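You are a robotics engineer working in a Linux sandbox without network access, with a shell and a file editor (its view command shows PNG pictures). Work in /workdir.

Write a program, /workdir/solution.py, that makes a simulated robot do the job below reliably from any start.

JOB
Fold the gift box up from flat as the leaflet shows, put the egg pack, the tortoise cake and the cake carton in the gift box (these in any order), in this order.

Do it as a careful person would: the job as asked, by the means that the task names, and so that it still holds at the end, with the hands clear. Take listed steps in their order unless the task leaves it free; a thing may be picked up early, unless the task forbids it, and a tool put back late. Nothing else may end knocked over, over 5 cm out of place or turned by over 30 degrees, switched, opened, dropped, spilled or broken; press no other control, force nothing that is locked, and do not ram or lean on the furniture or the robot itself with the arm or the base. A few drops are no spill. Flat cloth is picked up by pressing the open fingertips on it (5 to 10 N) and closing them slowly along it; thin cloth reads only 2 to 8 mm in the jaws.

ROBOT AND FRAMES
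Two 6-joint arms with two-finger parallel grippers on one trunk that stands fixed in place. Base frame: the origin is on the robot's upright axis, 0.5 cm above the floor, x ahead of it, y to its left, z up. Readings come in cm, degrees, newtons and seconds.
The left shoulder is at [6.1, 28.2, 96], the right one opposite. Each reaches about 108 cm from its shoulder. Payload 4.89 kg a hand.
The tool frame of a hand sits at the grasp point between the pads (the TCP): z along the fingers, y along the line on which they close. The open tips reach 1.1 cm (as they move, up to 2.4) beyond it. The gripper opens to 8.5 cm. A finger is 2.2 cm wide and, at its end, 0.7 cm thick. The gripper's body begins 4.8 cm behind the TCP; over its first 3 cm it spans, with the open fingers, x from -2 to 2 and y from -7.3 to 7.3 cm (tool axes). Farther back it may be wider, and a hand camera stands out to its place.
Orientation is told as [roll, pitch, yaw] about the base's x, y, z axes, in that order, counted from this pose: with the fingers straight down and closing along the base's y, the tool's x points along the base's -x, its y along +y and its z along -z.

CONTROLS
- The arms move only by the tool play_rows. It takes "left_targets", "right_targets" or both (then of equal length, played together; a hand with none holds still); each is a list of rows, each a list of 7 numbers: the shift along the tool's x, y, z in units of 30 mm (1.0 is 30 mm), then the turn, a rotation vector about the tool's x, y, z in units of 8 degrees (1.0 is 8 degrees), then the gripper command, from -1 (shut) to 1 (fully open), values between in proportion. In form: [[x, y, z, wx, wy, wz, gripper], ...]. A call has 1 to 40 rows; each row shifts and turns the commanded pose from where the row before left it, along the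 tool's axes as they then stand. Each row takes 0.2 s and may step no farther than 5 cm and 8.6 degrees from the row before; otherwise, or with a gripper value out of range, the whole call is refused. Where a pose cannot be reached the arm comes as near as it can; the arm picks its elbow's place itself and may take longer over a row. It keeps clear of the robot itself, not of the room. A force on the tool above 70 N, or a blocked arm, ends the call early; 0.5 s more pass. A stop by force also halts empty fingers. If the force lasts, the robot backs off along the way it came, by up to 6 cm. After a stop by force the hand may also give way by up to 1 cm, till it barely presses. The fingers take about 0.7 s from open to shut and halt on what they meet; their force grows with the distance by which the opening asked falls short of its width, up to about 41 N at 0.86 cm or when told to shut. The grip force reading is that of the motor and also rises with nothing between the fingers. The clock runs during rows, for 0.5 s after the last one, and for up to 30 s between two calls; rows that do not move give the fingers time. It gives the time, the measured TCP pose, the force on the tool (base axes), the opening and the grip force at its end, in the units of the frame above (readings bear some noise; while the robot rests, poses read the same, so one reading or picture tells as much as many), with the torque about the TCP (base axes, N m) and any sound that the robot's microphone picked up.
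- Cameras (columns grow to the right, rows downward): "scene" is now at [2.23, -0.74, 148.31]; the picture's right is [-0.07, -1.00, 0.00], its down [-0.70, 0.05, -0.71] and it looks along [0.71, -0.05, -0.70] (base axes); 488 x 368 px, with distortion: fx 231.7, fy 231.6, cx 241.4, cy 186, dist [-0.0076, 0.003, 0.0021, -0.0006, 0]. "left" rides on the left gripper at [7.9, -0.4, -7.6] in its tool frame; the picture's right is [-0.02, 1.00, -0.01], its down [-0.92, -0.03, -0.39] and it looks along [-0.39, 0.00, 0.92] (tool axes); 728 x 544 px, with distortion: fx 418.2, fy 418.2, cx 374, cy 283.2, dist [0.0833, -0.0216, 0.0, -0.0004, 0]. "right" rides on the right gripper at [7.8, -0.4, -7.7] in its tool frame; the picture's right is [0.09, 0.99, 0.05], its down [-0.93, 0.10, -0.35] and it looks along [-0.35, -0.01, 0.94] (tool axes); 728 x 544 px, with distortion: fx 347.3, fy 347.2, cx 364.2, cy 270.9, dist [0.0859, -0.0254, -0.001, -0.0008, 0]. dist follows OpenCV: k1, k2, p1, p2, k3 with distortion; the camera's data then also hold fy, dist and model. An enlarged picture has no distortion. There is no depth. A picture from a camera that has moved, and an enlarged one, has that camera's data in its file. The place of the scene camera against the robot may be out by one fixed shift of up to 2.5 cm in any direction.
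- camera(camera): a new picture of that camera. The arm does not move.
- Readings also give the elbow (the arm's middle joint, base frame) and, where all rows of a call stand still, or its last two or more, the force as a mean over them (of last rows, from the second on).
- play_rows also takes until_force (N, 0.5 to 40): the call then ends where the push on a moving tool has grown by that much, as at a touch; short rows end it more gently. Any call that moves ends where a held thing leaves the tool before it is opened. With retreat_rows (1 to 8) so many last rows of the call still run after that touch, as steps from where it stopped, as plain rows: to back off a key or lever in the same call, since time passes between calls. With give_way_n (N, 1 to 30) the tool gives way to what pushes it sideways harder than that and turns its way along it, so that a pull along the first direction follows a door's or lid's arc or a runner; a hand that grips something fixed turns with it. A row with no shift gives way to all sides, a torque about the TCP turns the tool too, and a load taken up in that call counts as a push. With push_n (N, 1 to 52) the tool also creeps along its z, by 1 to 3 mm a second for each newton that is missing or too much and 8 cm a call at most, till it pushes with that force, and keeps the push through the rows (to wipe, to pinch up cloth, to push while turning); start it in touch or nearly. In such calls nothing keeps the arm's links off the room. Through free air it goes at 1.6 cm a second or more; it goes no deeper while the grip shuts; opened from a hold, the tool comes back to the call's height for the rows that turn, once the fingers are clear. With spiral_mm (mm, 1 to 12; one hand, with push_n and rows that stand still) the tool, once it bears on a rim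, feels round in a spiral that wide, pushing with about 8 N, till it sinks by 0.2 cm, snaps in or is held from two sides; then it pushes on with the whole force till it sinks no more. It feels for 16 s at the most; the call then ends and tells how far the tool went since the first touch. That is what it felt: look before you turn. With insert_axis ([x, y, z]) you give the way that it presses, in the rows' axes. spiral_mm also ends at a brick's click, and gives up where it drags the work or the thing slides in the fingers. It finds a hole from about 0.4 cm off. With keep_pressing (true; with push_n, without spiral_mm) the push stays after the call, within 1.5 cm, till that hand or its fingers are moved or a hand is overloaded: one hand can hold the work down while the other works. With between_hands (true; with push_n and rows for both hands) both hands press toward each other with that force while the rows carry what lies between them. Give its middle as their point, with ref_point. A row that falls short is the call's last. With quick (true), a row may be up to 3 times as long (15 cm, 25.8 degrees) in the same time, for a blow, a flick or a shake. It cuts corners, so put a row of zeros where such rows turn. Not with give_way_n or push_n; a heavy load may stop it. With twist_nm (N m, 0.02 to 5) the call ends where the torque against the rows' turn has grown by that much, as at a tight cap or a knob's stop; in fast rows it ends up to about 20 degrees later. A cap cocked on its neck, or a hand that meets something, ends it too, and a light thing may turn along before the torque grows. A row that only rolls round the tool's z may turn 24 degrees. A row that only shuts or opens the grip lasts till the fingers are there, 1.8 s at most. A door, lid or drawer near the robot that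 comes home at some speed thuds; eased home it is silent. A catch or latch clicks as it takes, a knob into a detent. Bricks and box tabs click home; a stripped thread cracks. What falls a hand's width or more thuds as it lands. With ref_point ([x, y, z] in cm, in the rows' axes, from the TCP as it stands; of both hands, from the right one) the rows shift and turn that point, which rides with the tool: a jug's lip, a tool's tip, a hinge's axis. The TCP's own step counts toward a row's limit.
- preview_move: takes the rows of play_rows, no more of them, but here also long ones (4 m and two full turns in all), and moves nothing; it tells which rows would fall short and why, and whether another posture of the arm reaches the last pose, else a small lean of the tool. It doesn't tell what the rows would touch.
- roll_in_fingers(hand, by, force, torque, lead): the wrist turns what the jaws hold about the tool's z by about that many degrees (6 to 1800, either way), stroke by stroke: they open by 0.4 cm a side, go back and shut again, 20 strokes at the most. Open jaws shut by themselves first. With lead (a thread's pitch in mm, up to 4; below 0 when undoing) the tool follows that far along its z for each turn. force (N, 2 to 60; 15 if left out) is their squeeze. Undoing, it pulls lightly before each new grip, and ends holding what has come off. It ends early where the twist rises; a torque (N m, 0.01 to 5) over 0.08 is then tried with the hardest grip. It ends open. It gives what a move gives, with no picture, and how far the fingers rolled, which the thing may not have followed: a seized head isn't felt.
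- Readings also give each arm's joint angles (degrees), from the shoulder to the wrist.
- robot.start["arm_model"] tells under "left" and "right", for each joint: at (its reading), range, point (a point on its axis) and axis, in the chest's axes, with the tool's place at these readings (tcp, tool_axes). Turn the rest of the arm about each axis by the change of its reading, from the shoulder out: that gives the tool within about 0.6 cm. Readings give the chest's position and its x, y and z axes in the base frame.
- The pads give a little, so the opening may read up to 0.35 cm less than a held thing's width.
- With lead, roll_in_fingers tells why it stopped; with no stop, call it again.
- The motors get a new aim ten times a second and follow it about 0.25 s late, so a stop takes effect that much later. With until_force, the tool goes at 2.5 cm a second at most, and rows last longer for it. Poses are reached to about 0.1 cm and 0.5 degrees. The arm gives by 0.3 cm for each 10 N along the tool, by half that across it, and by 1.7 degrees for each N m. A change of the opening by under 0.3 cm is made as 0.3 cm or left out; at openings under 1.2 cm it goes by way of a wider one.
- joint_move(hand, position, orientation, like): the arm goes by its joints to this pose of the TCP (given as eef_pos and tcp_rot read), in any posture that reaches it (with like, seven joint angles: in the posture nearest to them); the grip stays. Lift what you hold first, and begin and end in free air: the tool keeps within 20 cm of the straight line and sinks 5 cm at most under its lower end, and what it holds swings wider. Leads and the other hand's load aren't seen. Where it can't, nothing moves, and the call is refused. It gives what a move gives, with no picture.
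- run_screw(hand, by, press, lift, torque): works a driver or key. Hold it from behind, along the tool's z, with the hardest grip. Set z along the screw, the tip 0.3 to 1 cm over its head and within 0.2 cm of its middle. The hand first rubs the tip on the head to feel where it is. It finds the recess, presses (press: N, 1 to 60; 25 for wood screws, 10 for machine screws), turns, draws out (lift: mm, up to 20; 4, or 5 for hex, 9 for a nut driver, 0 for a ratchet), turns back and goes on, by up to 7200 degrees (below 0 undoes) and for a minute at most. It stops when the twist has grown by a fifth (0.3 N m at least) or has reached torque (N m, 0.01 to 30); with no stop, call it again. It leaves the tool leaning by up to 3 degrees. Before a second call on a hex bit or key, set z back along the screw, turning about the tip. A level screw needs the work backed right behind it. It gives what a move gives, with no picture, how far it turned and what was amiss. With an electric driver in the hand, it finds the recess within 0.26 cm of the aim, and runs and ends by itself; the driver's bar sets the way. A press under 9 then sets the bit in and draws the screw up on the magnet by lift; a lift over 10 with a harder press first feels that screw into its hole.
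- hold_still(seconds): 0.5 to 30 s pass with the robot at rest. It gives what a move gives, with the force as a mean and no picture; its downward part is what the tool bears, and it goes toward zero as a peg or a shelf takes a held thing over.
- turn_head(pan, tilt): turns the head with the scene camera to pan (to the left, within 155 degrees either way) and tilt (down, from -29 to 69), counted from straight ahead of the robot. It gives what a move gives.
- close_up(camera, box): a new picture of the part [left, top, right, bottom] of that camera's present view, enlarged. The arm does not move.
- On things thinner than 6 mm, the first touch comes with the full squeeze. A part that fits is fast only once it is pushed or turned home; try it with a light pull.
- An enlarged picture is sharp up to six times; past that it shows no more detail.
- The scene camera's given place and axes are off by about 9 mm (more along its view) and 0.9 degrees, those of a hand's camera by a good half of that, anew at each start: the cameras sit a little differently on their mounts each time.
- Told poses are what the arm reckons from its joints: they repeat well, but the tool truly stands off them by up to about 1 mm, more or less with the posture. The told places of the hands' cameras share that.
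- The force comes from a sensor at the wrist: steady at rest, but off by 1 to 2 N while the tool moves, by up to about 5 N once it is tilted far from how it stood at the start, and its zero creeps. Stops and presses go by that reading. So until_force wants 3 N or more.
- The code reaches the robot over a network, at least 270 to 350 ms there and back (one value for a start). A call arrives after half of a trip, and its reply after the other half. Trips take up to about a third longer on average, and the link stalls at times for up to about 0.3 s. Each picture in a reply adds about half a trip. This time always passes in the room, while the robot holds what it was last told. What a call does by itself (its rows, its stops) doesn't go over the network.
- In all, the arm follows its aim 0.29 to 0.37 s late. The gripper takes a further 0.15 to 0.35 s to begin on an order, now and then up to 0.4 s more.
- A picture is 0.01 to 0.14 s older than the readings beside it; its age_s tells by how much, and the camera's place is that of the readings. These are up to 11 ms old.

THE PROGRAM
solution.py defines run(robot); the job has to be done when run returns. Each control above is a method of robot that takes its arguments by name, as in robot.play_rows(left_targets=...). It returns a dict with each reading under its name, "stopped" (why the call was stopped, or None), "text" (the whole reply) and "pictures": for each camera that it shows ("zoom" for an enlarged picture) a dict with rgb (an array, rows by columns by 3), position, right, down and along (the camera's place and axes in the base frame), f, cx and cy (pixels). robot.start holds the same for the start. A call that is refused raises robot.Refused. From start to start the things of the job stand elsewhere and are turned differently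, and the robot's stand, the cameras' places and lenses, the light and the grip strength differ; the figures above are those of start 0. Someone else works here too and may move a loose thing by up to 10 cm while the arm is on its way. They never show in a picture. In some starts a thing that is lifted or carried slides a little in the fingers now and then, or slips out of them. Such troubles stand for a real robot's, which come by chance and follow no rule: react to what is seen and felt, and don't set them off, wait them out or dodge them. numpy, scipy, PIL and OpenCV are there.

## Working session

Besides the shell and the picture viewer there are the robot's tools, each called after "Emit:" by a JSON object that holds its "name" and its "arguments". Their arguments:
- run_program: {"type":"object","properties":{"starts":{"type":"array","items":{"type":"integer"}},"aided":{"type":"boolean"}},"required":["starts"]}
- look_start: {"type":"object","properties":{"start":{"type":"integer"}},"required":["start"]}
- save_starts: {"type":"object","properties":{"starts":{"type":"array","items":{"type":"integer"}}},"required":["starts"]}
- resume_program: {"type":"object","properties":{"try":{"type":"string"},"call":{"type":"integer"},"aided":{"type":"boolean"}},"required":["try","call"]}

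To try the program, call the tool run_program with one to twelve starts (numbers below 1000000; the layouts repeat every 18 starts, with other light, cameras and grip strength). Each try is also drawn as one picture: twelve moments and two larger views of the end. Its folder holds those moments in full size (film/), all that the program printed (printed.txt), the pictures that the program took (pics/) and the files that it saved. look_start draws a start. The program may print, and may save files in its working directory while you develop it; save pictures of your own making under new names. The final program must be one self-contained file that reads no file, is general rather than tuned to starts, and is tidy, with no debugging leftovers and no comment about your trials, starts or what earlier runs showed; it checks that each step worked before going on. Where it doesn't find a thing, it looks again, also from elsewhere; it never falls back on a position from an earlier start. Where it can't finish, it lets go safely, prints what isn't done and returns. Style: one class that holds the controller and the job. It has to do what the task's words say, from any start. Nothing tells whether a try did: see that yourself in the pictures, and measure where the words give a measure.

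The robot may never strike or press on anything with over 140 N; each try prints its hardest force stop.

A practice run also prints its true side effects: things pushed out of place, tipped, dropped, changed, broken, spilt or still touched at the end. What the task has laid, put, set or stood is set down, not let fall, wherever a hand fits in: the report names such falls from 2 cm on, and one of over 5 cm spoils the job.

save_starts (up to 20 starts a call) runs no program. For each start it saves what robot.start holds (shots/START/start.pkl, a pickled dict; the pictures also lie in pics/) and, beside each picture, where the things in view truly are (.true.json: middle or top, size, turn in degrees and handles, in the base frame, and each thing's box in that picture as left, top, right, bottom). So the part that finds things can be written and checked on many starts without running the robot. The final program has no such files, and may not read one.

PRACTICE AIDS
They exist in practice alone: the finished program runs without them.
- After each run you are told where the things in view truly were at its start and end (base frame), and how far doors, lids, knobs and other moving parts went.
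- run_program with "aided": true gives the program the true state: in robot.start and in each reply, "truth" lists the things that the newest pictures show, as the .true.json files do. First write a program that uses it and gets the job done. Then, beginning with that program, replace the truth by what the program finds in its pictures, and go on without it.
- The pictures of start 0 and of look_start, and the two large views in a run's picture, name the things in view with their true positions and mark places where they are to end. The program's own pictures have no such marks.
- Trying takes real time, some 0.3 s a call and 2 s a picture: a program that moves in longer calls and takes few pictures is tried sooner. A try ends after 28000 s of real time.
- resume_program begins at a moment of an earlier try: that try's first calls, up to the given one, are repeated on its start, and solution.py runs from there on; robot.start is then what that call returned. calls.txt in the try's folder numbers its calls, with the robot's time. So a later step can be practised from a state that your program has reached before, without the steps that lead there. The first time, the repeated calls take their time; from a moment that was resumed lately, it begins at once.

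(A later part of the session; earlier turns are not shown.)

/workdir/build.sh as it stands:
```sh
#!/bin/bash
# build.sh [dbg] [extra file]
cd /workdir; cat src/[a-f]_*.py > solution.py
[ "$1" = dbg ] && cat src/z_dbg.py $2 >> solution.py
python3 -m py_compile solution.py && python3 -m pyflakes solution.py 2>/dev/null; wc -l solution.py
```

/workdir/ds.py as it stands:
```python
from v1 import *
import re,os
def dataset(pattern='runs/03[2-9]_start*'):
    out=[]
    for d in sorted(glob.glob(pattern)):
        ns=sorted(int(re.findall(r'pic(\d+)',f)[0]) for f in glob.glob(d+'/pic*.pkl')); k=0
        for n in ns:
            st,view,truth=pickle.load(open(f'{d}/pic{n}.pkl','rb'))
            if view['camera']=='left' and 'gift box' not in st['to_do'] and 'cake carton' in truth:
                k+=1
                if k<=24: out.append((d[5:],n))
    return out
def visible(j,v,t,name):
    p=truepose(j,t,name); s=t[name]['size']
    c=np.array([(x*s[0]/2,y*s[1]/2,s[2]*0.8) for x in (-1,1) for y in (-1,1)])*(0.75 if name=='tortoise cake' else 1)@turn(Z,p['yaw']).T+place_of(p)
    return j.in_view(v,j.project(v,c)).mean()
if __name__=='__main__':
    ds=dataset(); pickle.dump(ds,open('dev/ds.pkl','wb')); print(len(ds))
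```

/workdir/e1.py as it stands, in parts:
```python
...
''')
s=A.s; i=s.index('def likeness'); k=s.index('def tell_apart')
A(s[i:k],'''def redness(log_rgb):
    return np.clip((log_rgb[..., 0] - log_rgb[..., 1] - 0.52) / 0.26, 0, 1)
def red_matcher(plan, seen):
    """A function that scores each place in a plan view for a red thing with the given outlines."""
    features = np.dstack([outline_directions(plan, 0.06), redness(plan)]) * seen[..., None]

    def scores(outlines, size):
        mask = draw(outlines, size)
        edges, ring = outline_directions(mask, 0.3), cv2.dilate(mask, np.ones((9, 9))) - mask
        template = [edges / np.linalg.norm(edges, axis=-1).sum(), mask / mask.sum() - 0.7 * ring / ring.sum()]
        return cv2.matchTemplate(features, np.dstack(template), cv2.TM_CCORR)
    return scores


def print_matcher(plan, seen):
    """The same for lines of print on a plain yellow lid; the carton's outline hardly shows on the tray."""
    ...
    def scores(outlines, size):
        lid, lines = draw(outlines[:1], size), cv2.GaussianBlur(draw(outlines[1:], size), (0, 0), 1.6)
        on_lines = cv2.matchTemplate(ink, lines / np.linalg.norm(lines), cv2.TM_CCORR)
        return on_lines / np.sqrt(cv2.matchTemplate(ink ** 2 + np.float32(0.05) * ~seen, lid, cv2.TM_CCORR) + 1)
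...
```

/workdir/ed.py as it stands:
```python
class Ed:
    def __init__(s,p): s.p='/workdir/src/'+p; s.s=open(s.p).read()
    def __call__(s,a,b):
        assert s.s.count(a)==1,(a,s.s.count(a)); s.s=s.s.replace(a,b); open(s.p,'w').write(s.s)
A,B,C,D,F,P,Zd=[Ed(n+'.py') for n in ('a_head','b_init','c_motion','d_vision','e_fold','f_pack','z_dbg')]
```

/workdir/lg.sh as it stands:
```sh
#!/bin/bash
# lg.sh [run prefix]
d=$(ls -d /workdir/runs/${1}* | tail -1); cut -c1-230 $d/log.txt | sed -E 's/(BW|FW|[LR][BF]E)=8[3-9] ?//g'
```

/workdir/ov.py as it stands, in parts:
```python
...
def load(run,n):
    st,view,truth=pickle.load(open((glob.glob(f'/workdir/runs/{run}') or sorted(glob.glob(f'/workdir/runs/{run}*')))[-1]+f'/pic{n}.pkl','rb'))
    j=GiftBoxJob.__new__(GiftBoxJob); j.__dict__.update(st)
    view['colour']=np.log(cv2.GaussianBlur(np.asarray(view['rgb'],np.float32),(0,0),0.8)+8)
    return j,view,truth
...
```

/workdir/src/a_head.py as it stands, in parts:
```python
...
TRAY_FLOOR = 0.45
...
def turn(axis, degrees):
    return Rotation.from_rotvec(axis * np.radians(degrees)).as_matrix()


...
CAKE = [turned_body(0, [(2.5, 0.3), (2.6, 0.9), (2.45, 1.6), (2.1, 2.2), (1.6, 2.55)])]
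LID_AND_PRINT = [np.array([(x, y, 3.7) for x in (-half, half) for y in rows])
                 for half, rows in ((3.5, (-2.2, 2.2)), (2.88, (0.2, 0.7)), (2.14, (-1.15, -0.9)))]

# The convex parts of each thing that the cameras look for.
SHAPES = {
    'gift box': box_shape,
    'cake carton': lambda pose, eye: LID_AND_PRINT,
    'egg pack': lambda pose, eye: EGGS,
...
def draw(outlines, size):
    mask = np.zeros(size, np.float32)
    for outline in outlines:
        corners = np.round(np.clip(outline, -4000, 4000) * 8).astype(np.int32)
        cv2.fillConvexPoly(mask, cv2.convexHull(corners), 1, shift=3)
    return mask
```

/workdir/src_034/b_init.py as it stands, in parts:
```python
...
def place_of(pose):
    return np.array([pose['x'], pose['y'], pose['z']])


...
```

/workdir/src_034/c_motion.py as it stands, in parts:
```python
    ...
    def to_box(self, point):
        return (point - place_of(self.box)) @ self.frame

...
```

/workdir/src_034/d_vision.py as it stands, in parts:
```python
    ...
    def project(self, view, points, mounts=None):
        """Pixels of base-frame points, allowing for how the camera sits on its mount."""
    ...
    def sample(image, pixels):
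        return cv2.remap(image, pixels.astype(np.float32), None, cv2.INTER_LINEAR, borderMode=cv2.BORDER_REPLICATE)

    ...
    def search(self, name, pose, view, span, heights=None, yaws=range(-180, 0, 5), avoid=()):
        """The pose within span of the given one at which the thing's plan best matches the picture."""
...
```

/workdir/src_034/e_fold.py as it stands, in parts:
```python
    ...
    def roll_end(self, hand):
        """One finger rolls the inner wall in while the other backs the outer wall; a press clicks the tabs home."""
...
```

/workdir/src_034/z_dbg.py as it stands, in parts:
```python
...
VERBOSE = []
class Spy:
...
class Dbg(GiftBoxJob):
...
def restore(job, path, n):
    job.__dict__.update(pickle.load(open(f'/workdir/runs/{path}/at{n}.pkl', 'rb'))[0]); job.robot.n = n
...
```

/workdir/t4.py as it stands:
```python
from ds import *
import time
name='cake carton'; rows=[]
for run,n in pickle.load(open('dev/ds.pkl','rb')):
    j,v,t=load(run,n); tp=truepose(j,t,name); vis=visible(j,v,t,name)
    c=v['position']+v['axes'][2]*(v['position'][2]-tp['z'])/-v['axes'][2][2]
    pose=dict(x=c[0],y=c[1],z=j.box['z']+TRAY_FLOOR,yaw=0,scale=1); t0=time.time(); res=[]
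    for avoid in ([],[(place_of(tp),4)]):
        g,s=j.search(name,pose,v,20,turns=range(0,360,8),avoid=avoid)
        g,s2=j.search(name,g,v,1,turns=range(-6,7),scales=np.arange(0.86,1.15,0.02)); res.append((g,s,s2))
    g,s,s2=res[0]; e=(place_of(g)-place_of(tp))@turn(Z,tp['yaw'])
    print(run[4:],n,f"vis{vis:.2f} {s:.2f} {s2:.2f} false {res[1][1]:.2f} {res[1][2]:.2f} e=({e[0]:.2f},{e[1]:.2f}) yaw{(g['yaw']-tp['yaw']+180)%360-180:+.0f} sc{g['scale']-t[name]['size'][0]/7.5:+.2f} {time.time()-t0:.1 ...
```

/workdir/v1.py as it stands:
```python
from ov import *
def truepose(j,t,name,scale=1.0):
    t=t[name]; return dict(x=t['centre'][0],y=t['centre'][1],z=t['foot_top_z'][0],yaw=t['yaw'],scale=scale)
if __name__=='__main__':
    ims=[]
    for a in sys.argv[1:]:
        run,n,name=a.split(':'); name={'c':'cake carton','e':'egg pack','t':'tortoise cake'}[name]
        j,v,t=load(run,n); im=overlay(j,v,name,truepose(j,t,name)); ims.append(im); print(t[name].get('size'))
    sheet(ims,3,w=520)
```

```bash
cd /workdir && cp src_034/* src/ && sed -i "s/^s=A.s; i=s.index('def likeness')/s=B.s; i=s.index('def likeness')/; s/^A(s\[i:k\],'''def redness/B(s[i:k],'''def redness/" e1.py && python3 e1.py && timeout 570 python3 t4.py > dev/t4.txt; awk '{printf "%s%s", $0, (NR%2?" | ":"\n")}' dev/t4.txt | sed 's/start//g; s/false/f/g; s/ [0-9.]*s\b//g' | cut -c1-170; tail -1 dev/t4.txt
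```

```text
15 197 vis0.00 0.76 0.81 f 0.76 0.81 e=(-1.21,-16.57) yaw+104 sc-0.06 | 15 200 vis0.00 0.70 0.70 f 0.70 0.70 e=(6.56,-21.66) yaw-165 sc+0.10
15 202 vis0.00 0.79 0.80 f 0.79 0.80 e=(-26.08,-10.42) yaw-5 sc+0.02 | 15 204 vis1.00 0.85 0.92 f 0.73 0.74 e=(0.05,0.10) yaw+0 sc+0.00
15 213 vis1.00 0.85 0.95 f 0.72 0.73 e=(0.09,0.05) yaw+0 sc+0.00 | 15 232 vis1.00 0.89 0.93 f 0.83 0.86 e=(0.31,-0.03) yaw+0 sc+0.00
15 234 vis0.00 0.80 0.83 f 0.80 0.83 e=(-1.65,-40.84) yaw+112 sc+0.00 | 15 253 vis0.75 0.82 0.83 f 0.82 0.83 e=(5.63,-5.24) yaw-91 sc+0.02
15 255 vis0.00 0.76 0.80 f 0.76 0.80 e=(3.50,-20.66) yaw-180 sc+0.18 | 15 270 vis1.00 0.88 0.92 f 0.65 0.72 e=(-0.11,-0.29) yaw-1 sc-0.02
0 199 vis1.00 0.90 0.94 f 0.77 0.81 e=(-0.16,0.12) yaw+0 sc-0.01 | 0 209 vis1.00 0.88 0.95 f 0.77 0.79 e=(-0.00,0.06) yaw+0 sc-0.01
0 228 vis1.00 0.88 0.94 f 0.75 0.76 e=(0.17,0.10) yaw+0 sc-0.01 | 0 231 vis0.00 0.78 0.82 f 0.78 0.82 e=(-20.21,-37.60) yaw+165 sc+0.05
0 233 vis0.00 0.78 0.79 f 0.78 0.79 e=(-28.46,-17.65) yaw-101 sc-0.07 | 0 235 vis0.00 0.79 0.82 f 0.79 0.82 e=(-12.34,-24.53) yaw+53 sc-0.07
0 254 vis0.75 0.78 0.79 f 0.78 0.79 e=(6.33,-8.05) yaw-88 sc+0.03 | 0 256 vis0.00 0.77 0.80 f 0.77 0.80 e=(-6.71,-38.91) yaw-107 sc-0.07
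0 270 vis1.00 0.89 0.94 f 0.75 0.77 e=(0.05,-0.29) yaw+0 sc+0.01 | 1 189 vis1.00 0.89 0.95 f 0.76 0.78 e=(-0.20,0.07) yaw+0 sc+0.01
1 199 vis1.00 0.87 0.95 f 0.75 0.77 e=(-0.18,0.15) yaw+0 sc+0.03 | 1 218 vis1.00 0.91 0.95 f 0.67 0.70 e=(-0.03,0.12) yaw+0 sc+0.01
1 221 vis0.00 0.77 0.82 f 0.77 0.82 e=(-35.06,-19.70) yaw+78 sc-0.09 | 1 223 vis0.00 0.75 0.76 f 0.75 0.76 e=(-25.74,-35.79) yaw+95 sc-0.21
1 225 vis0.00 0.73 0.80 f 0.73 0.80 e=(-20.48,-32.93) yaw+113 sc-0.19 | 1 244 vis0.75 0.89 0.90 f 0.75 0.77 e=(-0.12,0.06) yaw+0 sc-0.03
1 246 vis0.00 0.79 0.81 f 0.79 0.81 e=(-3.57,-31.95) yaw+95 sc-0.21 | 1 253 vis0.00 0.80 0.87 f 0.80 0.87 e=(-15.63,-40.76) yaw-175 sc-0.21
1 255 vis0.00 0.82 0.88 f 0.82 0.88 e=(-17.50,-40.26) yaw-175 sc-0.21 | 1 257 vis0.00 0.75 0.77 f 0.75 0.77 e=(-19.57,-26.49) yaw-54 sc+0.03
1 271 vis1.00 0.91 0.95 f 0.76 0.77 e=(-0.01,0.08) yaw+0 sc+0.03 | 14 181 vis0.50 0.79 0.82 f 0.79 0.82 e=(14.77,3.63) yaw+173 sc-0.04
14 183 vis0.00 0.81 0.82 f 0.81 0.82 e=(17.14,2.36) yaw-8 sc-0.06 | 14 185 vis0.25 0.80 0.82 f 0.80 0.82 e=(16.09,0.97) yaw-8 sc+0.10
14 187 vis1.00 0.90 0.93 f 0.80 0.82 e=(-0.08,0.01) yaw+0 sc+0.02 | 14 190 vis0.00 0.78 0.83 f 0.78 0.83 e=(16.56,5.01) yaw+171 sc-0.06
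14 192 vis0.00 0.45 0.46 f 0.45 0.46 e=(9.98,-58.12) yaw-59 sc-0.06 | 2 177 vis1.00 0.89 0.94 f 0.78 0.81 e=(0.01,-0.00) yaw-1 sc+0.03
2 187 vis1.00 0.90 0.95 f 0.76 0.78 e=(-0.17,0.04) yaw-1 sc+0.03 | 2 190 vis1.00 0.90 0.94 f 0.78 0.81 e=(-0.15,0.01) yaw-1 sc+0.03
2 192 vis1.00 0.90 0.95 f 0.76 0.81 e=(-0.25,0.02) yaw-1 sc+0.03 | 2 194 vis1.00 0.90 0.94 f 0.78 0.81 e=(0.01,0.01) yaw-1 sc+0.03
2 196 vis1.00 0.90 0.95 f 0.77 0.81 e=(-0.22,0.05) yaw-1 sc+0.03 | 2 198 vis1.00 0.90 0.94 f 0.79 0.81 e=(0.01,0.03) yaw-1 sc+0.03
2 200 vis1.00 0.90 0.95 f 0.76 0.78 e=(-0.11,0.05) yaw-1 sc+0.03 | 2 202 vis1.00 0.90 0.95 f 0.77 0.81 e=(-0.05,0.03) yaw-1 sc+0.03
2 204 vis1.00 0.90 0.95 f 0.76 0.81 e=(-0.08,0.05) yaw-1 sc+0.03 | 2 206 vis1.00 0.90 0.95 f 0.79 0.80 e=(-0.06,0.01) yaw-1 sc+0.03
2 226 vis1.00 0.88 0.93 f 0.71 0.75 e=(-0.02,0.02) yaw+0 sc+0.01 | 2 228 vis0.00 0.75 0.77 f 0.75 0.77 e=(-10.41,-43.84) yaw+155 sc-0.17
2 230 vis0.00 0.80 0.84 f 0.80 0.84 e=(-28.69,-18.04) yaw-96 sc-0.21 | 2 232 vis0.00 0.78 0.80 f 0.78 0.80 e=(-19.08,-30.21) yaw+156 sc-0.21
2 251 vis0.75 0.89 0.93 f 0.79 0.82 e=(0.06,-0.11) yaw+0 sc-0.01 | 2 253 vis0.00 0.78 0.80 f 0.78 0.80 e=(-3.29,-47.03) yaw+65 sc-0.21
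2 268 vis1.00 0.89 0.94 f 0.68 0.69 e=(-0.04,-0.06) yaw+0 sc+0.01 | 2 270 vis1.00 0.89 0.94 f 0.65 0.66 e=(-0.04,-0.02) yaw+0 sc+0.01
2 272 vis1.00 0.88 0.94 f 0.77 0.79 e=(0.07,0.03) yaw+0 sc+0.01 | 2 274 vis0.00 0.81 0.84 f 0.81 0.84 e=(-16.15,-42.16) yaw+156 sc+0.01
2 276 vis0.00 0.81 0.83 f 0.81 0.83 e=(-27.80,-18.18) yaw+84 sc-0.21 | 2 278 vis0.50 0.80 0.82 f 0.80 0.82 e=(-26.96,-20.13) yaw+84 sc-0.21
2 280 vis0.00 0.78 0.85 f 0.78 0.85 e=(0.75,-34.81) yaw-23 sc-0.21 | 3 175 vis1.00 0.88 0.93 f 0.80 0.82 e=(-0.05,0.04) yaw+0 sc+0.02
3 177 vis1.00 0.89 0.95 f 0.76 0.78 e=(-0.15,0.02) yaw+0 sc+0.02 | 3 196 vis1.00 0.93 0.94 f 0.79 0.85 e=(0.05,0.08) yaw-1 sc+0.00
3 198 vis0.00 0.84 0.89 f 0.84 0.89 e=(3.64,-49.03) yaw+166 sc-0.06 | 3 200 vis0.00 0.76 0.79 f 0.76 0.79 e=(-19.70,-20.35) yaw-93 sc-0.06
3 202 vis0.00 0.71 0.79 f 0.71 0.79 e=(-0.63,-49.65) yaw+166 sc-0.10 | 3 222 vis1.00 0.93 0.95 f 0.80 0.82 e=(0.09,-0.12) yaw-1 sc+0.00
3 224 vis0.00 0.76 0.78 f 0.76 0.78 e=(-14.55,-34.37) yaw+129 sc-0.10 | 3 239 vis1.00 0.90 0.92 f 0.73 0.74 e=(-0.05,-0.02) yaw-1 sc+0.00
7 164 vis1.00 0.91 0.93 f 0.80 0.90 e=(-0.01,-0.02) yaw+0 sc-0.01 | 7 166 vis1.00 0.93 0.95 f 0.77 0.80 e=(0.08,0.02) yaw-1 sc+0.01
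7 185 vis1.00 0.94 0.95 f 0.74 0.80 e=(-0.01,0.04) yaw+0 sc-0.01 | 7 187 vis0.00 0.80 0.82 f 0.80 0.82 e=(-7.63,-46.34) yaw+113 sc+0.07
7 207 vis0.75 0.77 0.78 f 0.77 0.78 e=(7.13,-9.40) yaw+89 sc+0.01 | 7 209 vis0.00 0.77 0.79 f 0.77 0.79 e=(-13.02,-36.97) yaw+122 sc-0.11
7 227 vis1.00 0.92 0.94 f 0.81 0.82 e=(-0.18,-0.23) yaw+0 sc-0.01 | 9 174 vis1.00 0.94 0.95 f 0.79 0.82 e=(0.00,0.11) yaw-1 sc+0.01
9 176 vis1.00 0.94 0.96 f 0.80 0.83 e=(-0.09,0.09) yaw-1 sc+0.01 | 9 195 vis1.00 0.91 0.95 f 0.86 0.86 e=(-0.16,0.10) yaw+0 sc-0.01
9 197 vis0.00 0.74 0.78 f 0.74 0.78 e=(11.15,34.85) yaw+72 sc-0.11 | 9 216 vis1.00 0.91 0.95 f 0.79 0.84 e=(-0.27,0.43) yaw+0 sc-0.01
9 218 vis0.00 0.73 0.78 f 0.73 0.78 e=(1.94,47.46) yaw-18 sc-0.11 | 9 228 vis0.00 0.82 0.86 f 0.82 0.86 e=(9.55,26.65) yaw-51 sc-0.11
9 230 vis0.00 0.81 0.84 f 0.81 0.84 e=(10.76,30.16) yaw+127 sc+0.15 | 9 244 vis1.00 0.93 0.95 f 0.78 0.83 e=(0.02,0.53) yaw-1 sc-0.01
start9 244 vis1.00 0.93 0.95 false 0.78 0.83 e=(0.02,0.53) yaw-1 sc-0.01 1.6s
```

```bash
cd /workdir && cat > e2.py <<'E'
from ed import *
s=B.s; i=s.index("        lid, lines = draw(outlines[:1]"); k=s.index("    return scores\n\n\ndef tell_apart")
B(s[i:k],'''        lid, first, second = (cv2.GaussianBlur(draw([outline], size), (0, 0), 1.6) for outline in outlines)
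        lines = [line - lid * (line * lid).sum() / (lid * lid).sum() for line in (first, second)]
        first, second = (cv2.matchTemplate(ink, line / np.linalg.norm(line), cv2.TM_CCORR) for line in lines)
        return np.minimum(first + 0.6 * second, 3 * second) / np.sqrt(cv2.matchTemplate(ink ** 2, lid, cv2.TM_CCORR) + 0.5)
''')
E
cat > t4.py <<'E'
from ds import *
import ov
def variant(k):
  def print_matcher(plan, seen):
    paper = cv2.morphologyEx(plan, cv2.MORPH_CLOSE, np.ones((7, 7)))
    ink = np.minimum((paper - plan)[..., 1], 0.4) * np.clip((paper[..., 1] - paper[..., 2]) / 0.6, 0, 1) ** 2
    ink = cv2.GaussianBlur(ink * seen, (0, 0), 1.6)
    gy, gx = np.gradient(cv2.GaussianBlur(paper, (0, 0), 1), axis=(0, 1)); rough = (gx * gx + gy * gy).sum(-1)
    def scores(outlines, size):
        lid, lines = draw(outlines[:1], size), cv2.GaussianBlur(draw(outlines[1:], size), (0, 0), 1.6)
        lines -= lid * lines.sum() / lid.sum()
        on_lines = cv2.matchTemplate(ink, lines / np.linalg.norm(lines), cv2.TM_CCORR)
        return on_lines / np.sqrt(cv2.matchTemplate(ink ** 2 + k * rough, lid, cv2.TM_CCORR) + 0.5)
    return scores
  return print_matcher
name='cake carton'; k=float(sys.argv[1]); ov.print_matcher=variant(k); T=[];Fa=[];E=[]
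for run,n in pickle.load(open('dev/ds.pkl','rb')):
    j,v,t=load(run,n); tp=truepose(j,t,name); vis=visible(j,v,t,name)
    c=v['position']+v['axes'][2]*(v['position'][2]-tp['z'])/-v['axes'][2][2]
    pose=dict(x=c[0],y=c[1],z=j.box['z']+TRAY_FLOOR,yaw=0,scale=1)
    for avoid in ([[]] if vis==1 else [])+[[(place_of(tp),7 if abs(j.to_box(place_of(tp))[0])<9 else 3)]]:
        g,s=j.search(name,pose,v,20,turns=range(0,360,8),avoid=avoid)
        g,s2=j.search(name,g,v,1,turns=range(-6,7),scales=np.arange(0.86,1.15,0.02))
        (Fa if avoid else T).append((round(float(s2),2),round(float(s),2),run[9:],n))
        if not avoid: E.append([*((place_of(g)-place_of(tp))@turn(Z,tp['yaw']))[:2],(g['yaw']-tp['yaw']+180)%360-180,g['scale']-t[name]['size'][0]/7.5])
print(k,'true',sorted(T)[:5],'\n false',sorted(Fa)[-5:],'\n err',np.min(E,0).round(2),np.mean(E,0).round(2),np.max(E,0).round(2))
E
export OMP_NUM_THREADS=1; (timeout 570 python3 t4.py 0 & timeout 570 python3 t4.py 4; wait)
```

```text
4.0 true [(0.25, 0.24, '3', 196), (0.26, 0.26, '9', 216), (0.27, 0.26, '3', 222), (0.29, 0.28, '15', 232), (0.34, 0.34, '9', 195)] 
 false [(0.36, 0.28, '1', 199), (0.38, 0.36, '14', 181), (0.39, 0.33, '2', 280), (0.4, 0.23, '7', 166), (0.41, 0.27, '1', 189)] 
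 err [-15.29 -12.43 -93.    -0.21] [ 0.49 -0.28 -1.31 -0.02] [16.27 10.41 87.    0.16]
0.0 true [(0.73, 0.72, '3', 239), (0.76, 0.75, '3', 196), (0.77, 0.7, '0', 209), (0.77, 0.72, '3', 175), (0.77, 0.74, '14', 187)] 
 false [(0.75, 0.72, '15', 253), (0.76, 0.7, '9', 228), (0.76, 0.74, '9', 195), (0.77, 0.72, '1', 225), (0.78, 0.7, '7', 164)] 
 err [-0.22 -0.29 -1.    0.  ] [-0.04  0.04 -0.43  0.02] [0.31 0.53 0.   0.05]
```

```bash
cd /workdir && python3 - <<'E'
s=open('t4.py').read(); i=s.index('def variant'); k=s.index("name='cake carton'")
s=s[:i]+'''def variant(k):
  def print_matcher(plan, seen):
    if k==0:
        ink = np.sqrt(abs(cv2.cornerMinEigenVal(plan[..., 1].copy(), 6)))
    else:
        ink = np.sqrt(abs(cv2.cornerMinEigenVal(cv2.morphologyEx(plan[..., 1], cv2.MORPH_BLACKHAT, np.ones((7, 7))), 6)))
    ink = np.minimum(ink, 0.04) * 25 * seen * np.clip((plan[..., 1] - plan[..., 2]) / 0.5, 0, 1) ** 2
    def scores(outlines, size):
        lid, lines = draw(outlines[:1], size), cv2.GaussianBlur(draw(outlines[1:], size), (0, 0), 2.5)
        lines -= lid * lines.sum() / lid.sum()
        on_lines = cv2.matchTemplate(ink, lines / np.linalg.norm(lines), cv2.TM_CCORR)
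        return on_lines / np.sqrt(cv2.matchTemplate(ink ** 2, lid, cv2.TM_CCORR) - cv2.matchTemplate(ink, lid, cv2.TM_CCORR) ** 2 / lid.sum() + 10)
    return scores
  return print_matcher
'''+s[k:]; open('t4.py','w').write(s)
E
export OMP_NUM_THREADS=1; (timeout 570 python3 t4.py 0 & timeout 570 python3 t4.py 1; wait)
```

```text
1.0 true [(0.77, 0.69, '0', 228), (0.78, 0.71, '3', 196), (0.78, 0.75, '3', 239), (0.78, 0.77, '2', 268), (0.78, 0.77, '9', 195)] 
 false [(0.79, 0.77, '2', 270), (0.8, 0.74, '1', 225), (0.8, 0.77, '2', 272), (0.8, 0.78, '1', 271), (0.82, 0.75, '2', 278)] 
 err [-1.514e+01 -1.262e+01 -9.100e+01 -9.000e-02] [-0.19 -0.75  3.74  0.01] [7.61e+00 5.20e-01 8.90e+01 5.00e-02]
0.0 true [(0.62, 0.6, '0', 228), (0.69, 0.67, '7', 185), (0.7, 0.68, '0', 270), (0.71, 0.69, '3', 239), (0.72, 0.67, '3', 196)] 
 false [(0.77, 0.73, '2', 226), (0.79, 0.71, '2', 278), (0.8, 0.75, '2', 228), (0.8, 0.76, '2', 272), (0.81, 0.75, '2', 274)] 
 err [-15.06 -10.54 -90.    -0.19] [-1.05e+00 -1.58e+00  1.60e+01 -1.00e-02] [ 13.39   9.61 153.     0.19]
```

```bash
cd /workdir && cat > v4.py <<'E'
from ds import *
ims=[]
for run,n in [('034_start0',209),('034_start1',199),('034_start2',200),('034_start3',177),('034_start7',166),('034_start9',176),('032_start15',213)]:
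    j,v,t=load(run,n); p=truepose(j,t,'cake carton'); s=t['cake carton']['size']
    u=(np.arange(450)-224.5)/375; w=-(np.arange(300)-149.5)/250
    g=np.dstack([*np.meshgrid(u*s[0],w*s[0]/1.5),np.full((300,450),s[2])])@turn(Z,p['yaw']).T+place_of(p)
    im=j.sample(np.log(np.array(v['rgb'],np.float32)+8),j.project(v,g))[...,1].copy(); im-=cv2.GaussianBlur(im,(0,0),15)
    if ims:
        M=np.eye(2,3,dtype=np.float32); r=cv2.matchTemplate(im,ims[0][80:230,50:400],cv2.TM_CCOEFF_NORMED); y,x=np.unravel_index(r.argmax(),r.shape); M[:,2]=x-50,y-80; print(M[:,2]/50)
        m=np.zeros(im.shape,'uint8'); m[80:230,50:400]=1
        _,M=cv2.findTransformECC(ims[0],im,M,cv2.MOTION_AFFINE,(3,50,1e-4),m,5); im=cv2.warpAffine(im,M,(450,300),flags=cv2.WARP_INVERSE_MAP|1)
    ims.append(im)
a=np.mean(ims,0); d=a<-0.1; d[:70]=0; d[240:]=0; d[:,:50]=0; d[:,395:]=0
for y0,y1 in ((90,160),(170,230)):
    c=np.nonzero(d[y0:y1].any(0))[0]; br=np.nonzero(np.diff(c)>7)[0]
    for x0,x1 in zip(np.r_[c[0],c[br+1]],np.r_[c[br],c[-1]]):
        r=np.nonzero(d[y0:y1,x0:x1+1].any(1))[0]+y0; print((x0-225)/50,(x1+1-225)/50,(150-r[0])/50,(149-r[-1])/50)
gx=abs(np.gradient(a[60:240].mean(0))); gy=abs(np.gradient(a[:,60:390].mean(1)))
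print('lid',(gx[:55].argmax()-224.5)/50,(gx[390:].argmax()+390-224.5)/50,(149.5-gy[:60].argmax())/50,(149.5-250-gy[250:].argmax())/50)
cv2.imwrite('pics/g.png',np.clip(a*200+180,0,255))
E
python3 v4.py; python3 -c "import cv2,PIL;print(cv2.__version__,PIL.__version__)"
```

```text
[-0.12 -0.06]
[-0.04  0.04]
[-0.08  0.04]
[0.   0.06]
[0.06 0.  ]
[0.06 0.  ]
-2.88 0.32 0.82 0.22
0.6 2.88 0.84 0.24
-2.14 -0.68 -0.72 -1.12
-0.54 0.84 -0.72 -1.22
1.12 1.68 -0.74 -1.12
1.82 2.12 -0.8 -1.22
lid -3.67 4.39 2.49 -2.45
4.12.0 12.3.0[ WARN:0@0.678] global loadsave.cpp:1063 imwrite_ Unsupported depth image for selected encoder is fallbacked to CV_8U.
```

```bash
cd /workdir && cat > e2.py <<'E'
from ed import *
s=A.s; i=s.index('LID_AND_PRINT = '); k=s.index('# The convex parts')
A(s[i:k],'''LID = np.array([(-3.5, 2.2, 3.7), (3.5, 2.2, 3.7), (-3.5, -2.2, 3.7), (3.5, -2.2, 3.7)])
LID_WORDS = {'BUTTER': (56, 139, 383, 200), 'CAKE': (411, 139, 644, 200),     # left, top, right, bottom in 0.1 mm
             'baked': (132, 295, 281, 335), 'today': (295, 295, 436, 346),
             '60': (464, 295, 521, 335), 'g': (536, 303, 568, 346)}

''')
A('LID_AND_PRINT,','[LID],')
s=B.s; i=s.index('def print_matcher'); k=s.index('def tell_apart')
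B(s[i:k],'''def print_matcher(plan, seen):
    """The same for the words on the carton's lid, whose outline hardly shows against the tray."""
    ink = np.minimum(cv2.morphologyEx(plan[..., 1], cv2.MORPH_BLACKHAT, np.ones((7, 7))), 0.6)
    ink = cv2.GaussianBlur(ink * seen, (0, 0), 0.7)
    words = np.zeros((440, 700), np.float32)
    for word, (left, top, right, bottom) in LID_WORDS.items():
        written = cv2.putText(np.zeros((120, 500), np.uint8), word, (10, 80), cv2.FONT_HERSHEY_SIMPLEX, 3, 255, 11)
        x, y, width, height = cv2.boundingRect(written)
        words[top:bottom, left:right] = cv2.resize(written[y:y + height, x:x + width], (right - left, bottom - top))
    words = cv2.GaussianBlur(words, (0, 0), 8)

    def scores(outlines, size):
        onto_lid = cv2.getAffineTransform(np.float32([(0, 0), (700, 0), (0, 440)]), np.float32(outlines[0][:3]))
        lid, template = draw(outlines, size), cv2.warpAffine(words, onto_lid, size)
        template -= lid * template.sum() / lid.sum()
        agreement, total, squares = (cv2.matchTemplate(image, weights, cv2.TM_CCORR) for image, weights in (
            (ink, template / np.linalg.norm(template)), (ink, lid), (ink * ink, lid)))
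        return agreement / np.sqrt(squares - total ** 2 / lid.sum() + 0.5)
    return scores


''')
E
python3 e2.py; sed -i 's/; ov.print_matcher=variant(k)//; s/turns=range(0,360,8)/turns=range(0,360,int(k))/' t4.py
export OMP_NUM_THREADS=1; (timeout 570 python3 t4.py 8 & timeout 570 python3 t4.py 6; wait)
```

```text
8.0 true [(0.71, 0.7, '0', 228), (0.89, 0.79, '2', 226), (0.91, 0.7, '15', 270), (0.91, 0.76, '14', 187), (0.91, 0.78, '3', 175)] 
 false [(0.75, 0.74, '1', 244), (0.75, 0.75, '9', 216), (0.76, 0.73, '0', 209), (0.76, 0.74, '3', 196), (0.77, 0.74, '2', 226)] 
 err [-7.15e+00 -3.50e-01 -3.60e+01 -3.00e-02] [-0.17  0.23 -1.02 -0.01] [ 0.23 10.78  0.    0.07]
6.0 true [(0.7, 0.69, '0', 270), (0.71, 0.67, '0', 228), (0.89, 0.79, '2', 226), (0.91, 0.7, '15', 270), (0.91, 0.75, '14', 187)] 
 false [(0.75, 0.72, '9', 216), (0.75, 0.74, '1', 244), (0.76, 0.71, '0', 209), (0.76, 0.74, '3', 196), (0.77, 0.74, '2', 226)] 
 err [-7.15e+00 -3.50e-01 -1.27e+02 -3.00e-02] [ 0.09  0.28 -4.05 -0.01] [11.35 10.78  0.    0.11]
```

```bash
cd /workdir && sed -i 's/turns=range(0,360,int(k))/turns=range(0,360,int(k)),scales=(0.93,1,1.07)/' t4.py && sed -i "s/^for run,n in pickle.load(open('dev\/ds.pkl','rb')):/for run,n in pickle.load(open('dev\/ds.pkl','rb'))[int(sys.argv[2])::2]:/" t4.py
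export OMP_NUM_THREADS=1; (timeout 570 python3 t4.py 6 0 & timeout 570 python3 t4.py 6 1; wait)
for s in 1 7 9; do echo "== $s"; ./lg.sh 034_start$s\$ 2>/dev/null; grep -E 'pick@|place@|put_back|push_to|STOP|grip .*tips \(-[23][0-9]' runs/034_start$s/log.txt | cut -c1-160 | tail -16; done
```

```text
6.0 true [(0.89, 0.84, '2', 226), (0.91, 0.89, '14', 187), (0.92, 0.9, '7', 227), (0.93, 0.84, '0', 270), (0.93, 0.88, '0', 199)] 
 false [(0.73, 0.73, '1', 225), (0.74, 0.72, '2', 251), (0.74, 0.73, '3', 177), (0.74, 0.73, '9', 176), (0.77, 0.77, '2', 226)] 
 err [-0.18 -0.31 -1.   -0.03] [-0.02 -0.04 -0.15 -0.01] [0.33 0.07 0.   0.01]
6.0 true [(0.91, 0.86, '15', 270), (0.91, 0.86, '3', 175), (0.92, 0.86, '3', 239), (0.92, 0.88, '15', 232), (0.93, 0.88, '2', 270)] 
 false [(0.74, 0.7, '15', 253), (0.75, 0.73, '9', 216), (0.75, 0.74, '1', 244), (0.76, 0.72, '0', 209), (0.76, 0.75, '3', 196)] 
 err [-0.12 -0.35 -1.   -0.03] [ 0.02 -0.01 -0.18 -0.01] [0.23 0.44 0.   0.  ]
== 1
203  506      grip (6.72, 0.0) ask 5.80 5.84 0.0 tips (-24.60,5.57,1.60)
204  508      grip (5.84, 0.0) ask 4.90 5.2 10.0 tips (-24.57,5.59,1.61)
204  508 pick@197 left cake carton -> True | egg(-27.8,22.9,0.4)y24t0 tor(-27.9,13.7,0.4)y153t0 cak(-24.8,5.6,0.4)y172t0
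211  525 place@204 left cake carton -> True | egg(-27.8,22.9,0.4)y24t0 tor(-27.9,13.8,0.4)y153t0 cak(3.5,-0.1,0.2)y90t0
216  539 push_to_end@211 left cake carton -> None | egg(-27.8,22.9,0.4)y24t0 tor(-27.9,13.8,0.4)y153t0 cak(6.2,-0.1,0.2)y90t0
229  569      grip (6.44, 0.0) ask 5.54 5.53 0.2 tips (-27.85,22.88,1.56)
230  571      grip (5.53, 0.2) ask 4.64 4.97 12.5 tips (-27.85,22.87,1.54)
230  571 pick@218 left egg pack -> True | egg(-27.8,22.9,0.4)y24t0 tor(-27.9,13.8,0.4)y153t0 cak(6.2,-0.1,0.2)y90t0
237  588 place@230 left egg pack -> True | egg(-3.7,0.1,0.1)y90t0 tor(-28.1,13.7,0.4)y153t0 cak(6.0,-0.1,0.2)y90t0
242  601 push_to_end@237 left egg pack -> None | egg(-6.2,0.2,0.1)y90t0 tor(-28.1,13.7,0.4)y153t0 cak(6.0,-0.1,0.2)y90t0
250  618      grip (6.64, 0.1) ask 6.18 6.24 0.1 tips (-27.82,13.70,2.35)
251  620 pick@244 left tortoise cake -> False | egg(-6.2,0.2,0.1)y90t0 tor(-28.6,7.2,0.4)y154t0 cak(6.0,-0.1,0.2)y90t0
261  643      grip (6.64, 0.2) ask 5.69 5.72 0.6 tips (-28.30,7.13,0.39)
262  644      grip (5.72, 0.6) ask 4.69 4.88 4.3 tips (-28.29,7.16,0.48)
262  644 pick@251 left tortoise cake -> True | egg(-6.2,0.2,0.1)y90t0 tor(-28.5,7.2,0.4)y154t0 cak(6.0,-0.1,0.2)y90t0
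269  660 place@262 left tortoise cake -> True | egg(-6.2,0.2,0.1)y90t0 tor(-0.3,0.1,0.1)y154t0 cak(6.0,-0.2,0.2)y90t0
== 7
170  416      grip (6.47, 0.0) ask 5.55 5.59 0.0 tips (-39.05,-6.46,1.66)
171  418      grip (5.59, 0.0) ask 4.65 5.07 13.2 tips (-39.03,-6.48,1.64)
171  418 pick@164 left cake carton -> True | egg(-40.5,10.3,0.4)y23t0 tor(-37.8,3.1,0.4)y142t0 cak(-39.0,-6.5,0.4)y144t0
178  435 place@171 left cake carton -> True | egg(-40.6,10.5,0.4)y23t0 tor(-37.9,3.3,0.4)y142t0 cak(3.7,0.1,0.2)y90t0
183  448 push_to_end@178 left cake carton -> None | egg(-40.6,10.5,0.4)y23t0 tor(-37.9,3.3,0.4)y142t0 cak(6.5,0.1,0.2)y90t0
192  467 pick@185 left egg pack -> True | egg(-40.6,10.5,0.4)y23t0 tor(-37.9,3.3,0.4)y142t0 cak(6.5,0.1,0.2)y90t0
199  484 place@192 left egg pack -> True | egg(-3.7,0.1,0.1)y90t0 tor(-38.3,3.2,0.4)y142t0 cak(6.1,0.1,0.1)y90t0
204  497 push_to_end@199 left egg pack -> None | egg(-6.3,0.3,0.1)y88t0 tor(-38.3,3.2,0.4)y142t0 cak(6.1,0.1,0.1)y90t0
214  517      grip (6.53, 0.1) ask 5.61 5.64 0.0 tips (-38.03,3.08,0.58)
215  520 !! STOP stopped in row 4 (left hand): the held thing left the tool; the commanded pose is now the measured one
216  521      grip (5.64, 0.0) ask 4.61 4.68 0.7 tips (-38.03,3.07,0.69)
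217  523      grip (4.68, 0.7) ask 5.61 5.64 0.0 tips (-38.01,3.09,0.67)
218  524      grip (5.64, 0.0) ask 4.46 4.55 1.9 tips (-38.00,3.09,0.73)
218  524 pick@207 left tortoise cake -> True | egg(-6.3,0.3,0.1)y88t0 tor(-38.2,3.1,0.4)y142t0 cak(6.1,0.1,0.1)y90t0
223  538 !! STOP stopped in row 2 (left hand): the held thing left the tool; the commanded pose is now the measured one
225  541 place@218 left tortoise cake -> True | egg(-6.4,0.3,0.1)y88t0 tor(-0.5,0.0,0.1)y146t0 cak(6.0,0.1,0.1)y90t0
== 9
201  501      grip (6.24, 0.0) ask 5.31 5.33 0.0 tips (-30.31,8.23,1.64)
202  503      grip (5.33, 0.0) ask 4.41 4.68 10.7 tips (-30.33,8.23,1.59)
202  503 pick@195 left egg pack -> True | egg(-30.2,8.1,0.5)y178t0 tor(-34.5,-0.9,0.4)y65t0 cak(6.6,0.2,0.2)y90t0
209  519 place@202 left egg pack -> True | egg(-3.8,-0.1,0.2)y90t0 tor(-35.1,-1.0,0.4)y65t0 cak(6.1,0.2,0.2)y90t0
214  532 push_to_end@209 left egg pack -> None | egg(-6.2,0.2,0.2)y90t0 tor(-35.1,-1.0,0.4)y65t0 cak(6.1,0.2,0.2)y90t0
222  550      grip (6.31, 0.6) ask 5.38 5.35 0.8 tips (-34.93,-1.07,0.37)
223  552      grip (5.35, 0.8) ask 4.38 4.6 7.3 tips (-34.96,-1.12,0.48)
223  552 pick@216 left tortoise cake -> True | egg(-6.2,0.2,0.2)y90t0 tor(-35.1,-1.2,0.4)y65t0 cak(6.1,0.2,0.2)y90t0
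224  555 !! STOP stopped in row 9 (left hand): the held thing left the tool; the commanded pose is now the measured one
225  557      grip (4.39, 0.1) ask 5.88 5.88 0.0 tips (-27.29,-0.62,7.67)
226  558 put_back@224 left tortoise cake -> None | egg(-6.2,0.2,0.2)y90t0 tor(-30.9,-0.5,0.4)y44t0 cak(6.1,0.2,0.2)y90t0
226  558 place@223 left tortoise cake -> False | egg(-6.2,0.2,0.2)y90t0 tor(-30.9,-0.5,0.4)y44t0 cak(6.1,0.2,0.2)y90t0
234  572      grip (6.4, 0.4) ask 5.47 5.44 1.6 tips (-30.75,-0.47,0.38)
235  574      grip (5.44, 1.6) ask 4.47 4.68 6.7 tips (-30.76,-0.51,0.48)
235  574 pick@226 left tortoise cake -> True | egg(-6.2,0.2,0.2)y90t0 tor(-30.9,-0.5,0.4)y44t0 cak(6.1,0.2,0.2)y90t0
242  590 place@235 left tortoise cake -> True | egg(-6.3,0.2,0.2)y90t0 tor(-0.3,-0.2,0.2)y44t0 cak(6.1,0.2,0.2)y90t0
```

```bash
cd /workdir && sed -n '140,180p' runs/034_start4/calls.txt | cut -c1-130 | awk 'NR<=5 || NR>=24'; ls dev; cat dev/r9.py 2>/dev/null | head -20
cat > dev/r20.py <<'E'
def run(robot):
    VERBOSE.extend(['roll_end', 'set_opening', 'touch', 'press', 'travel'])
    j = Dbg(Spy(robot)); restore(j, '034_start4', 142)
    try:
        j.roll_end('right'); j.roll_end('left')
    except RuntimeError as e: print(e)
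E
./build.sh dbg dev/r20.py
```

```text
140 328.3 s play_rows
141 330.4 s play_rows
142 330.8 s camera
143 333.0 s play_rows
144 337.1 s play_rows
163 385.5 s play_rows
164 387.1 s play_rows
165 389.1 s play_rows
166 390.6 s play_rows
167 390.9 s camera
168 395.3 s play_rows
169 396.4 s play_rows
170 400.7 s play_rows
171 404.8 s play_rows
172 407.0 s play_rows
173 409.3 s play_rows
174 413.0 s play_rows
175 415.0 s play_rows
176 416.9 s play_rows
177 420.6 s play_rows
178 421.9 s play_rows
179 424.4 s play_rows
180 427.3 s play_rows
dry.py
ds.pkl
e1.py
e10.py
e11.py
e12.py
e13.py
e2.py
e3.py
e4.py
e5.py
e6.py
e7.py
e8.py
e9.py
lib.py
r1.py
r2.py
t4.txt
vis.py
1026 solution.py
```

Emit:
{"name": "resume_program", "arguments": {"try": "034_start4", "call": 141, "aided": true}}

```text
start 4: the program ran to its end; ended at 400 s after 27 calls; force stops 0; side effects: month box is still touched; month box left roll is still touched; picture: runs/035_start4/film.png
truly, at the start (base frame, cm): gift box middle [47.8, -19.3, 73.7], turned -81.0 degrees; egg pack middle [52.0, 17.8, 76.8], turned -76.0 degrees; gift box inside top [48.2, -19.3, 73.8], turned -81.0 degrees; tortoise cake middle [42.7, 15.3, 75.4], turned -17.0 degrees; cake carton middle [36.0, 10.9, 75.9], turned -75.0 degrees; teal toddler t-shirt middle [85.9, 39.2, 76.9], its own corners (two of the hem, then the upper outer ends) [[79.9, 37.7, 73.8], [85.3, 38.6, 73.8], [91.0, 29.7, 73.7], [79.5, 45.3, 73.7]], the middle of its top edge [95.1, 39.4, 74.0], 20% lying open; gift box right outer wall middle [49.8, -31.4, 73.7], turned to 0.0 degrees (shut 90.0, open 0.0); gift box back wall middle [56.7, -17.9, 73.7], turned to 0.0 degrees (shut 90.0, open 0.0); gift box right back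 ear middle [58.5, -29.9, 73.7], turned to 0.0 degrees (shut 90.0, open 0.0); gift box right wall top middle [50.3, -34.2, 73.7], turned to 0.0 degrees (shut 90.0, open 0.0); gift box front wall middle [39.0, -20.8, 73.7], turned to 0.0 degrees (shut 90.0, open 0.0); gift box right inner wall middle [50.7, -36.9, 73.7], turned to 0.0 degrees (shut 90.0, open 0.0); gift box right front ear middle [41.1, -32.7, 73.7], turned to 0.0 degrees (shut 90.0, open 0.0); gift box left outer wall middle [45.8, -7.3, 73.7], turned to 0.0 degrees (shut 90.0, open 0.0); gift box leaflet middle [78.7, -13.9, 86.9], turned -80.0 degrees; gift box left back ear middle [54.5, -5.9, 73.7], turned to 0.0 degrees (shut 90.0, open 0.0)
truly, at the end (base frame, cm): gift box middle [49.7, -20.2, 73.7], turned -81.0 degrees; egg pack middle [52.0, 17.8, 76.8], turned -76.0 degrees; gift box inside top [50.1, -20.1, 73.8], turned -81.0 degrees; tortoise cake middle [42.7, 15.3, 75.4], turned -17.0 degrees; cake carton middle [36.0, 10.9, 75.9], turned -75.0 degrees; gift box left wall top middle [48.2, -11.0, 78.9], turned to 88.1 degrees (shut 90.0, open 0.0); gift box right inner wall middle [51.1, -29.1, 76.4], turned to 90.1 degrees (shut 90.0, open 0.0); gift box right outer wall middle [51.2, -29.6, 76.3], turned to 89.5 degrees (shut 90.0, open 0.0); gift box left inner wall middle [48.2, -11.2, 76.4], turned to 91.1 degrees (shut 90.0, open 0.0); gift box left outer wall middle [48.2, -10.7, 76.3], turned to 90.5 degrees (shut 90.0, open 0.0); gift box right wall top middle [51.2, -29.4, 78.9], turned to 89.1 degrees (shut 90.0, open 0.0); gift box right front ear middle [47.6, -30.0, 76.2], turned to 89.6 degrees (shut 90.0, open 0.0); gift box right back ear middle [54.7, -28.8, 76.2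], turned to 89.6 degrees (shut 90.0, open 0.0); gift box left back ear middle [51.7, -10.4, 76.2], turned to 90.0 degrees (shut 90.0, open 0.0); gift box left front ear middle [44.7, -11.5, 76.2], turned to 90.0 degrees (shut 90.0, open 0.0); gift box front wall middle [43.4, -21.2, 76.3], turned to 89.2 degrees (shut 90.0, open 0.0)
truly, parts that move: gift box right outer wall turns from 90 (shut) to 0 (open) degrees: 0 at the start, 0 to 91 on the way, 89.5 at the end; gift box back wall turns from 90 (shut) to 0 (open) degrees: 0 at the start, 0 to 152.9 on the way, 87.2 at the end; gift box right back ear turns from 90 (shut) to 0 (open) degrees: 0 at the start, -41.5 to 144.4 on the way, 89.6 at the end; gift box right wall top turns from 90 (shut) to 0 (open) degrees: 0 at the start, 0 to 103.1 on the way, 89.1 at the end; gift box front wall turns from 90 (shut) to 0 (open) degrees: 0 at the start, 0 to 151.9 on the way, 89.2 at the end; gift box right inner wall turns from 90 (shut) to 0 (open) degrees: 0 at the start, 0 to 107.3 on the way, 90.1 at the end; gift box right front ear turns from 90 (shut) to 0 (open) degrees: 0 at the start, -36.8 to 144.5 on the way, 89.6 at the end; gift box left outer wall turns from 90 (shut) to 0 (open) degrees: 0 at the start, 0 to 90.5 on the way, 90.5 at the end
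```

```bash
cd /workdir && ./lg.sh 035 | sed -E 's/[LR][BF]E=9[01] //g' | cut -c1-130; ls runs/034_start4/pics | tail -8; ls runs/034_start4/film
```

```text
143  332        mv (-5.5,0.1,0.5) w 0.0 25.4 F (-2,0,16) LIW=1 LOW=40 LWT=8 RIW=6 RWT=3
143  332 pin@142 left -> None | LIW=1 LOW=40 LWT=8 RIW=6 RWT=3
144  336        mv (20.5,0.1,3.2) w 0.0 28.4 F (-0,-0,0) LIW=1 LOW=40 LWT=8 RIW=6 ROW=48 RWT=3
145  338        mv (20.3,0.0,3.3) w 0.0 28.5 F (0,0,0) LIW=1 LOW=40 LWT=8 RIW=6 ROW=48 RWT=3
146  342        mv (8.7,0.0,5.6) w 5.51 0.0 F (1,0,1) LIW=1 LOW=40 LWT=8 RBE=97 RFE=96 RIW=18 ROW=91 RWT=70
147  346        mv (8.8,-0.0,2.0) w 1.84 0.8 F (-1,1,1) LIW=1 LOW=40 LWT=8 RIW=55 ROW=90 RWT=103
148  348        mv (9.4,-0.0,2.2) w 0.65 35.2 F (2,-2,1) LIW=1 LOW=40 LWT=8 RIW=107 ROW=90 RWT=73
149  351        mv (9.3,-0.0,2.2) w 3.03 0.1 F (0,-1,0) LIW=1 LOW=40 LWT=8 RIW=99 ROW=90 RWT=80
149  351      grip (0.65, 35.2) ask 3.00 3.03 0.1 tips (9.34,-0.02,2.15)
150  355        mv (9.3,0.0,6.2) w 0.0 28.2 F (0,-0,1) LIW=1 LOW=40 LWT=8 RIW=98 ROW=90 RWT=81
151  357 !! heard click, click
151  357        mv (9.3,0.0,5.4) w 0.0 28.3 F (-0,-0,0) LIW=1 LOW=40 LWT=8 RIW=90 ROW=89 RWT=89
152  359        mv (9.3,0.0,5.4) w 0.0 24.6 F (-1,-3,16) LIW=1 LOW=40 LWT=8 RIW=90 ROW=90 RWT=89
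152  359 roll_end@142 right -> None | LIW=1 LOW=40 LWT=8 RIW=90 ROW=90 RWT=89
153  361        mv (-12.0,-0.1,17.2) w 8.53 0.0 F (0,0,-0) LIW=1 LOW=40 LWT=8 RIW=90 ROW=90 RWT=89
154  364        mv (3.9,-0.1,7.3) w 0.0 27.6 F (0,0,2) LIW=1 LOW=40 LWT=8 RIW=90 ROW=89 RWT=89
155  366        mv (3.7,-0.0,7.1) w 0.0 28.6 F (-0,1,2) LIW=1 LOW=40 LWT=8 RIW=90 ROW=89 RWT=89
157  370        mv (3.8,0.0,0.6) w 0.0 24.9 F (0,1,3) LIW=1 LOW=40 LWT=8 RIW=90 ROW=89 RWT=89
158  372        mv (3.8,0.0,0.6) w 0.0 25.1 F (-1,-2,14) LIW=1 LOW=40 LWT=8 RIW=90 ROW=89 RWT=89
159  374        mv (-12.0,-0.1,17.2) w 8.53 0.0 F (0,0,-0) LIW=1 LOW=40 LWT=8 RIW=90 ROW=89 RWT=89
160  374      fit gift box left err=(-0.09,0.12,0.02) yaw+0.3 q=0.84 front=86.60 back=87.73 outer=41.58 inner=8.42
160  374 pin@152 right -> None | LIW=1 LOW=40 LWT=8 RIW=90 ROW=89 RWT=89
161  379        mv (-20.4,-0.2,3.4) w 0.0 26.4 F (1,0,0) LIW=1 LOW=40 LWT=8 RIW=90 ROW=89 RWT=89
162  380        mv (-20.3,0.1,3.3) w 0.0 26.4 F (1,0,0) LIW=1 LOW=40 LWT=8 RIW=90 ROW=89 RWT=89
163  384        mv (-8.7,0.1,5.7) w 5.47 0.2 F (-0,1,2) LIW=11 LOW=90 LWT=76 RIW=90 ROW=89 RWT=89
164  388        mv (-8.8,0.1,2.0) w 1.87 0.8 F (2,0,0) LIW=55 LOW=90 LWT=104 RIW=90 ROW=89 RWT=89
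165  390        mv (-9.4,0.1,2.2) w 0.65 34.3 F (0,3,3) LIW=107 LOW=90 LWT=73 RIW=90 ROW=89 RWT=89
166  392        mv (-9.4,0.1,2.1) w 3.03 0.1 F (1,-0,0) LIW=99 LOW=90 LWT=80 RIW=90 ROW=89 RWT=89
166  392      grip (0.65, 34.3) ask 3.00 3.03 0.1 tips (-9.38,0.09,2.12)
167  396        mv (-9.4,0.0,6.2) w 0.0 28.2 F (-1,1,0) LIW=98 LOW=90 LWT=81 RIW=90 ROW=89 RWT=89
168  398 !! heard click, click
168  398        mv (-9.3,0.1,5.4) w 0.0 25.0 F (0,-0,1) LIW=91 LOW=90 LWT=88 RIW=90 ROW=90 RWT=89
169  400        mv (-9.2,0.1,5.4) w 0.0 25.1 F (-1,-3,15) LIW=91 LOW=90 LWT=88 RIW=90 ROW=90 RWT=89
169  400 roll_end@152 left -> None | LIW=91 LOW=90 LWT=88 RIW=90 ROW=90 RWT=89
148_left.json
148_left.png
157_right.json
157_right.png
177_right.json
177_right.png
205_left.json
205_left.png
00_0s.png
01_21s.png
02_47s.png
03_68s.png
04_92s.png
05_120s.png
06_152s.png
07_195s.png
08_246s.png
09_289s.png
10_361s.png
11_427s.png
```

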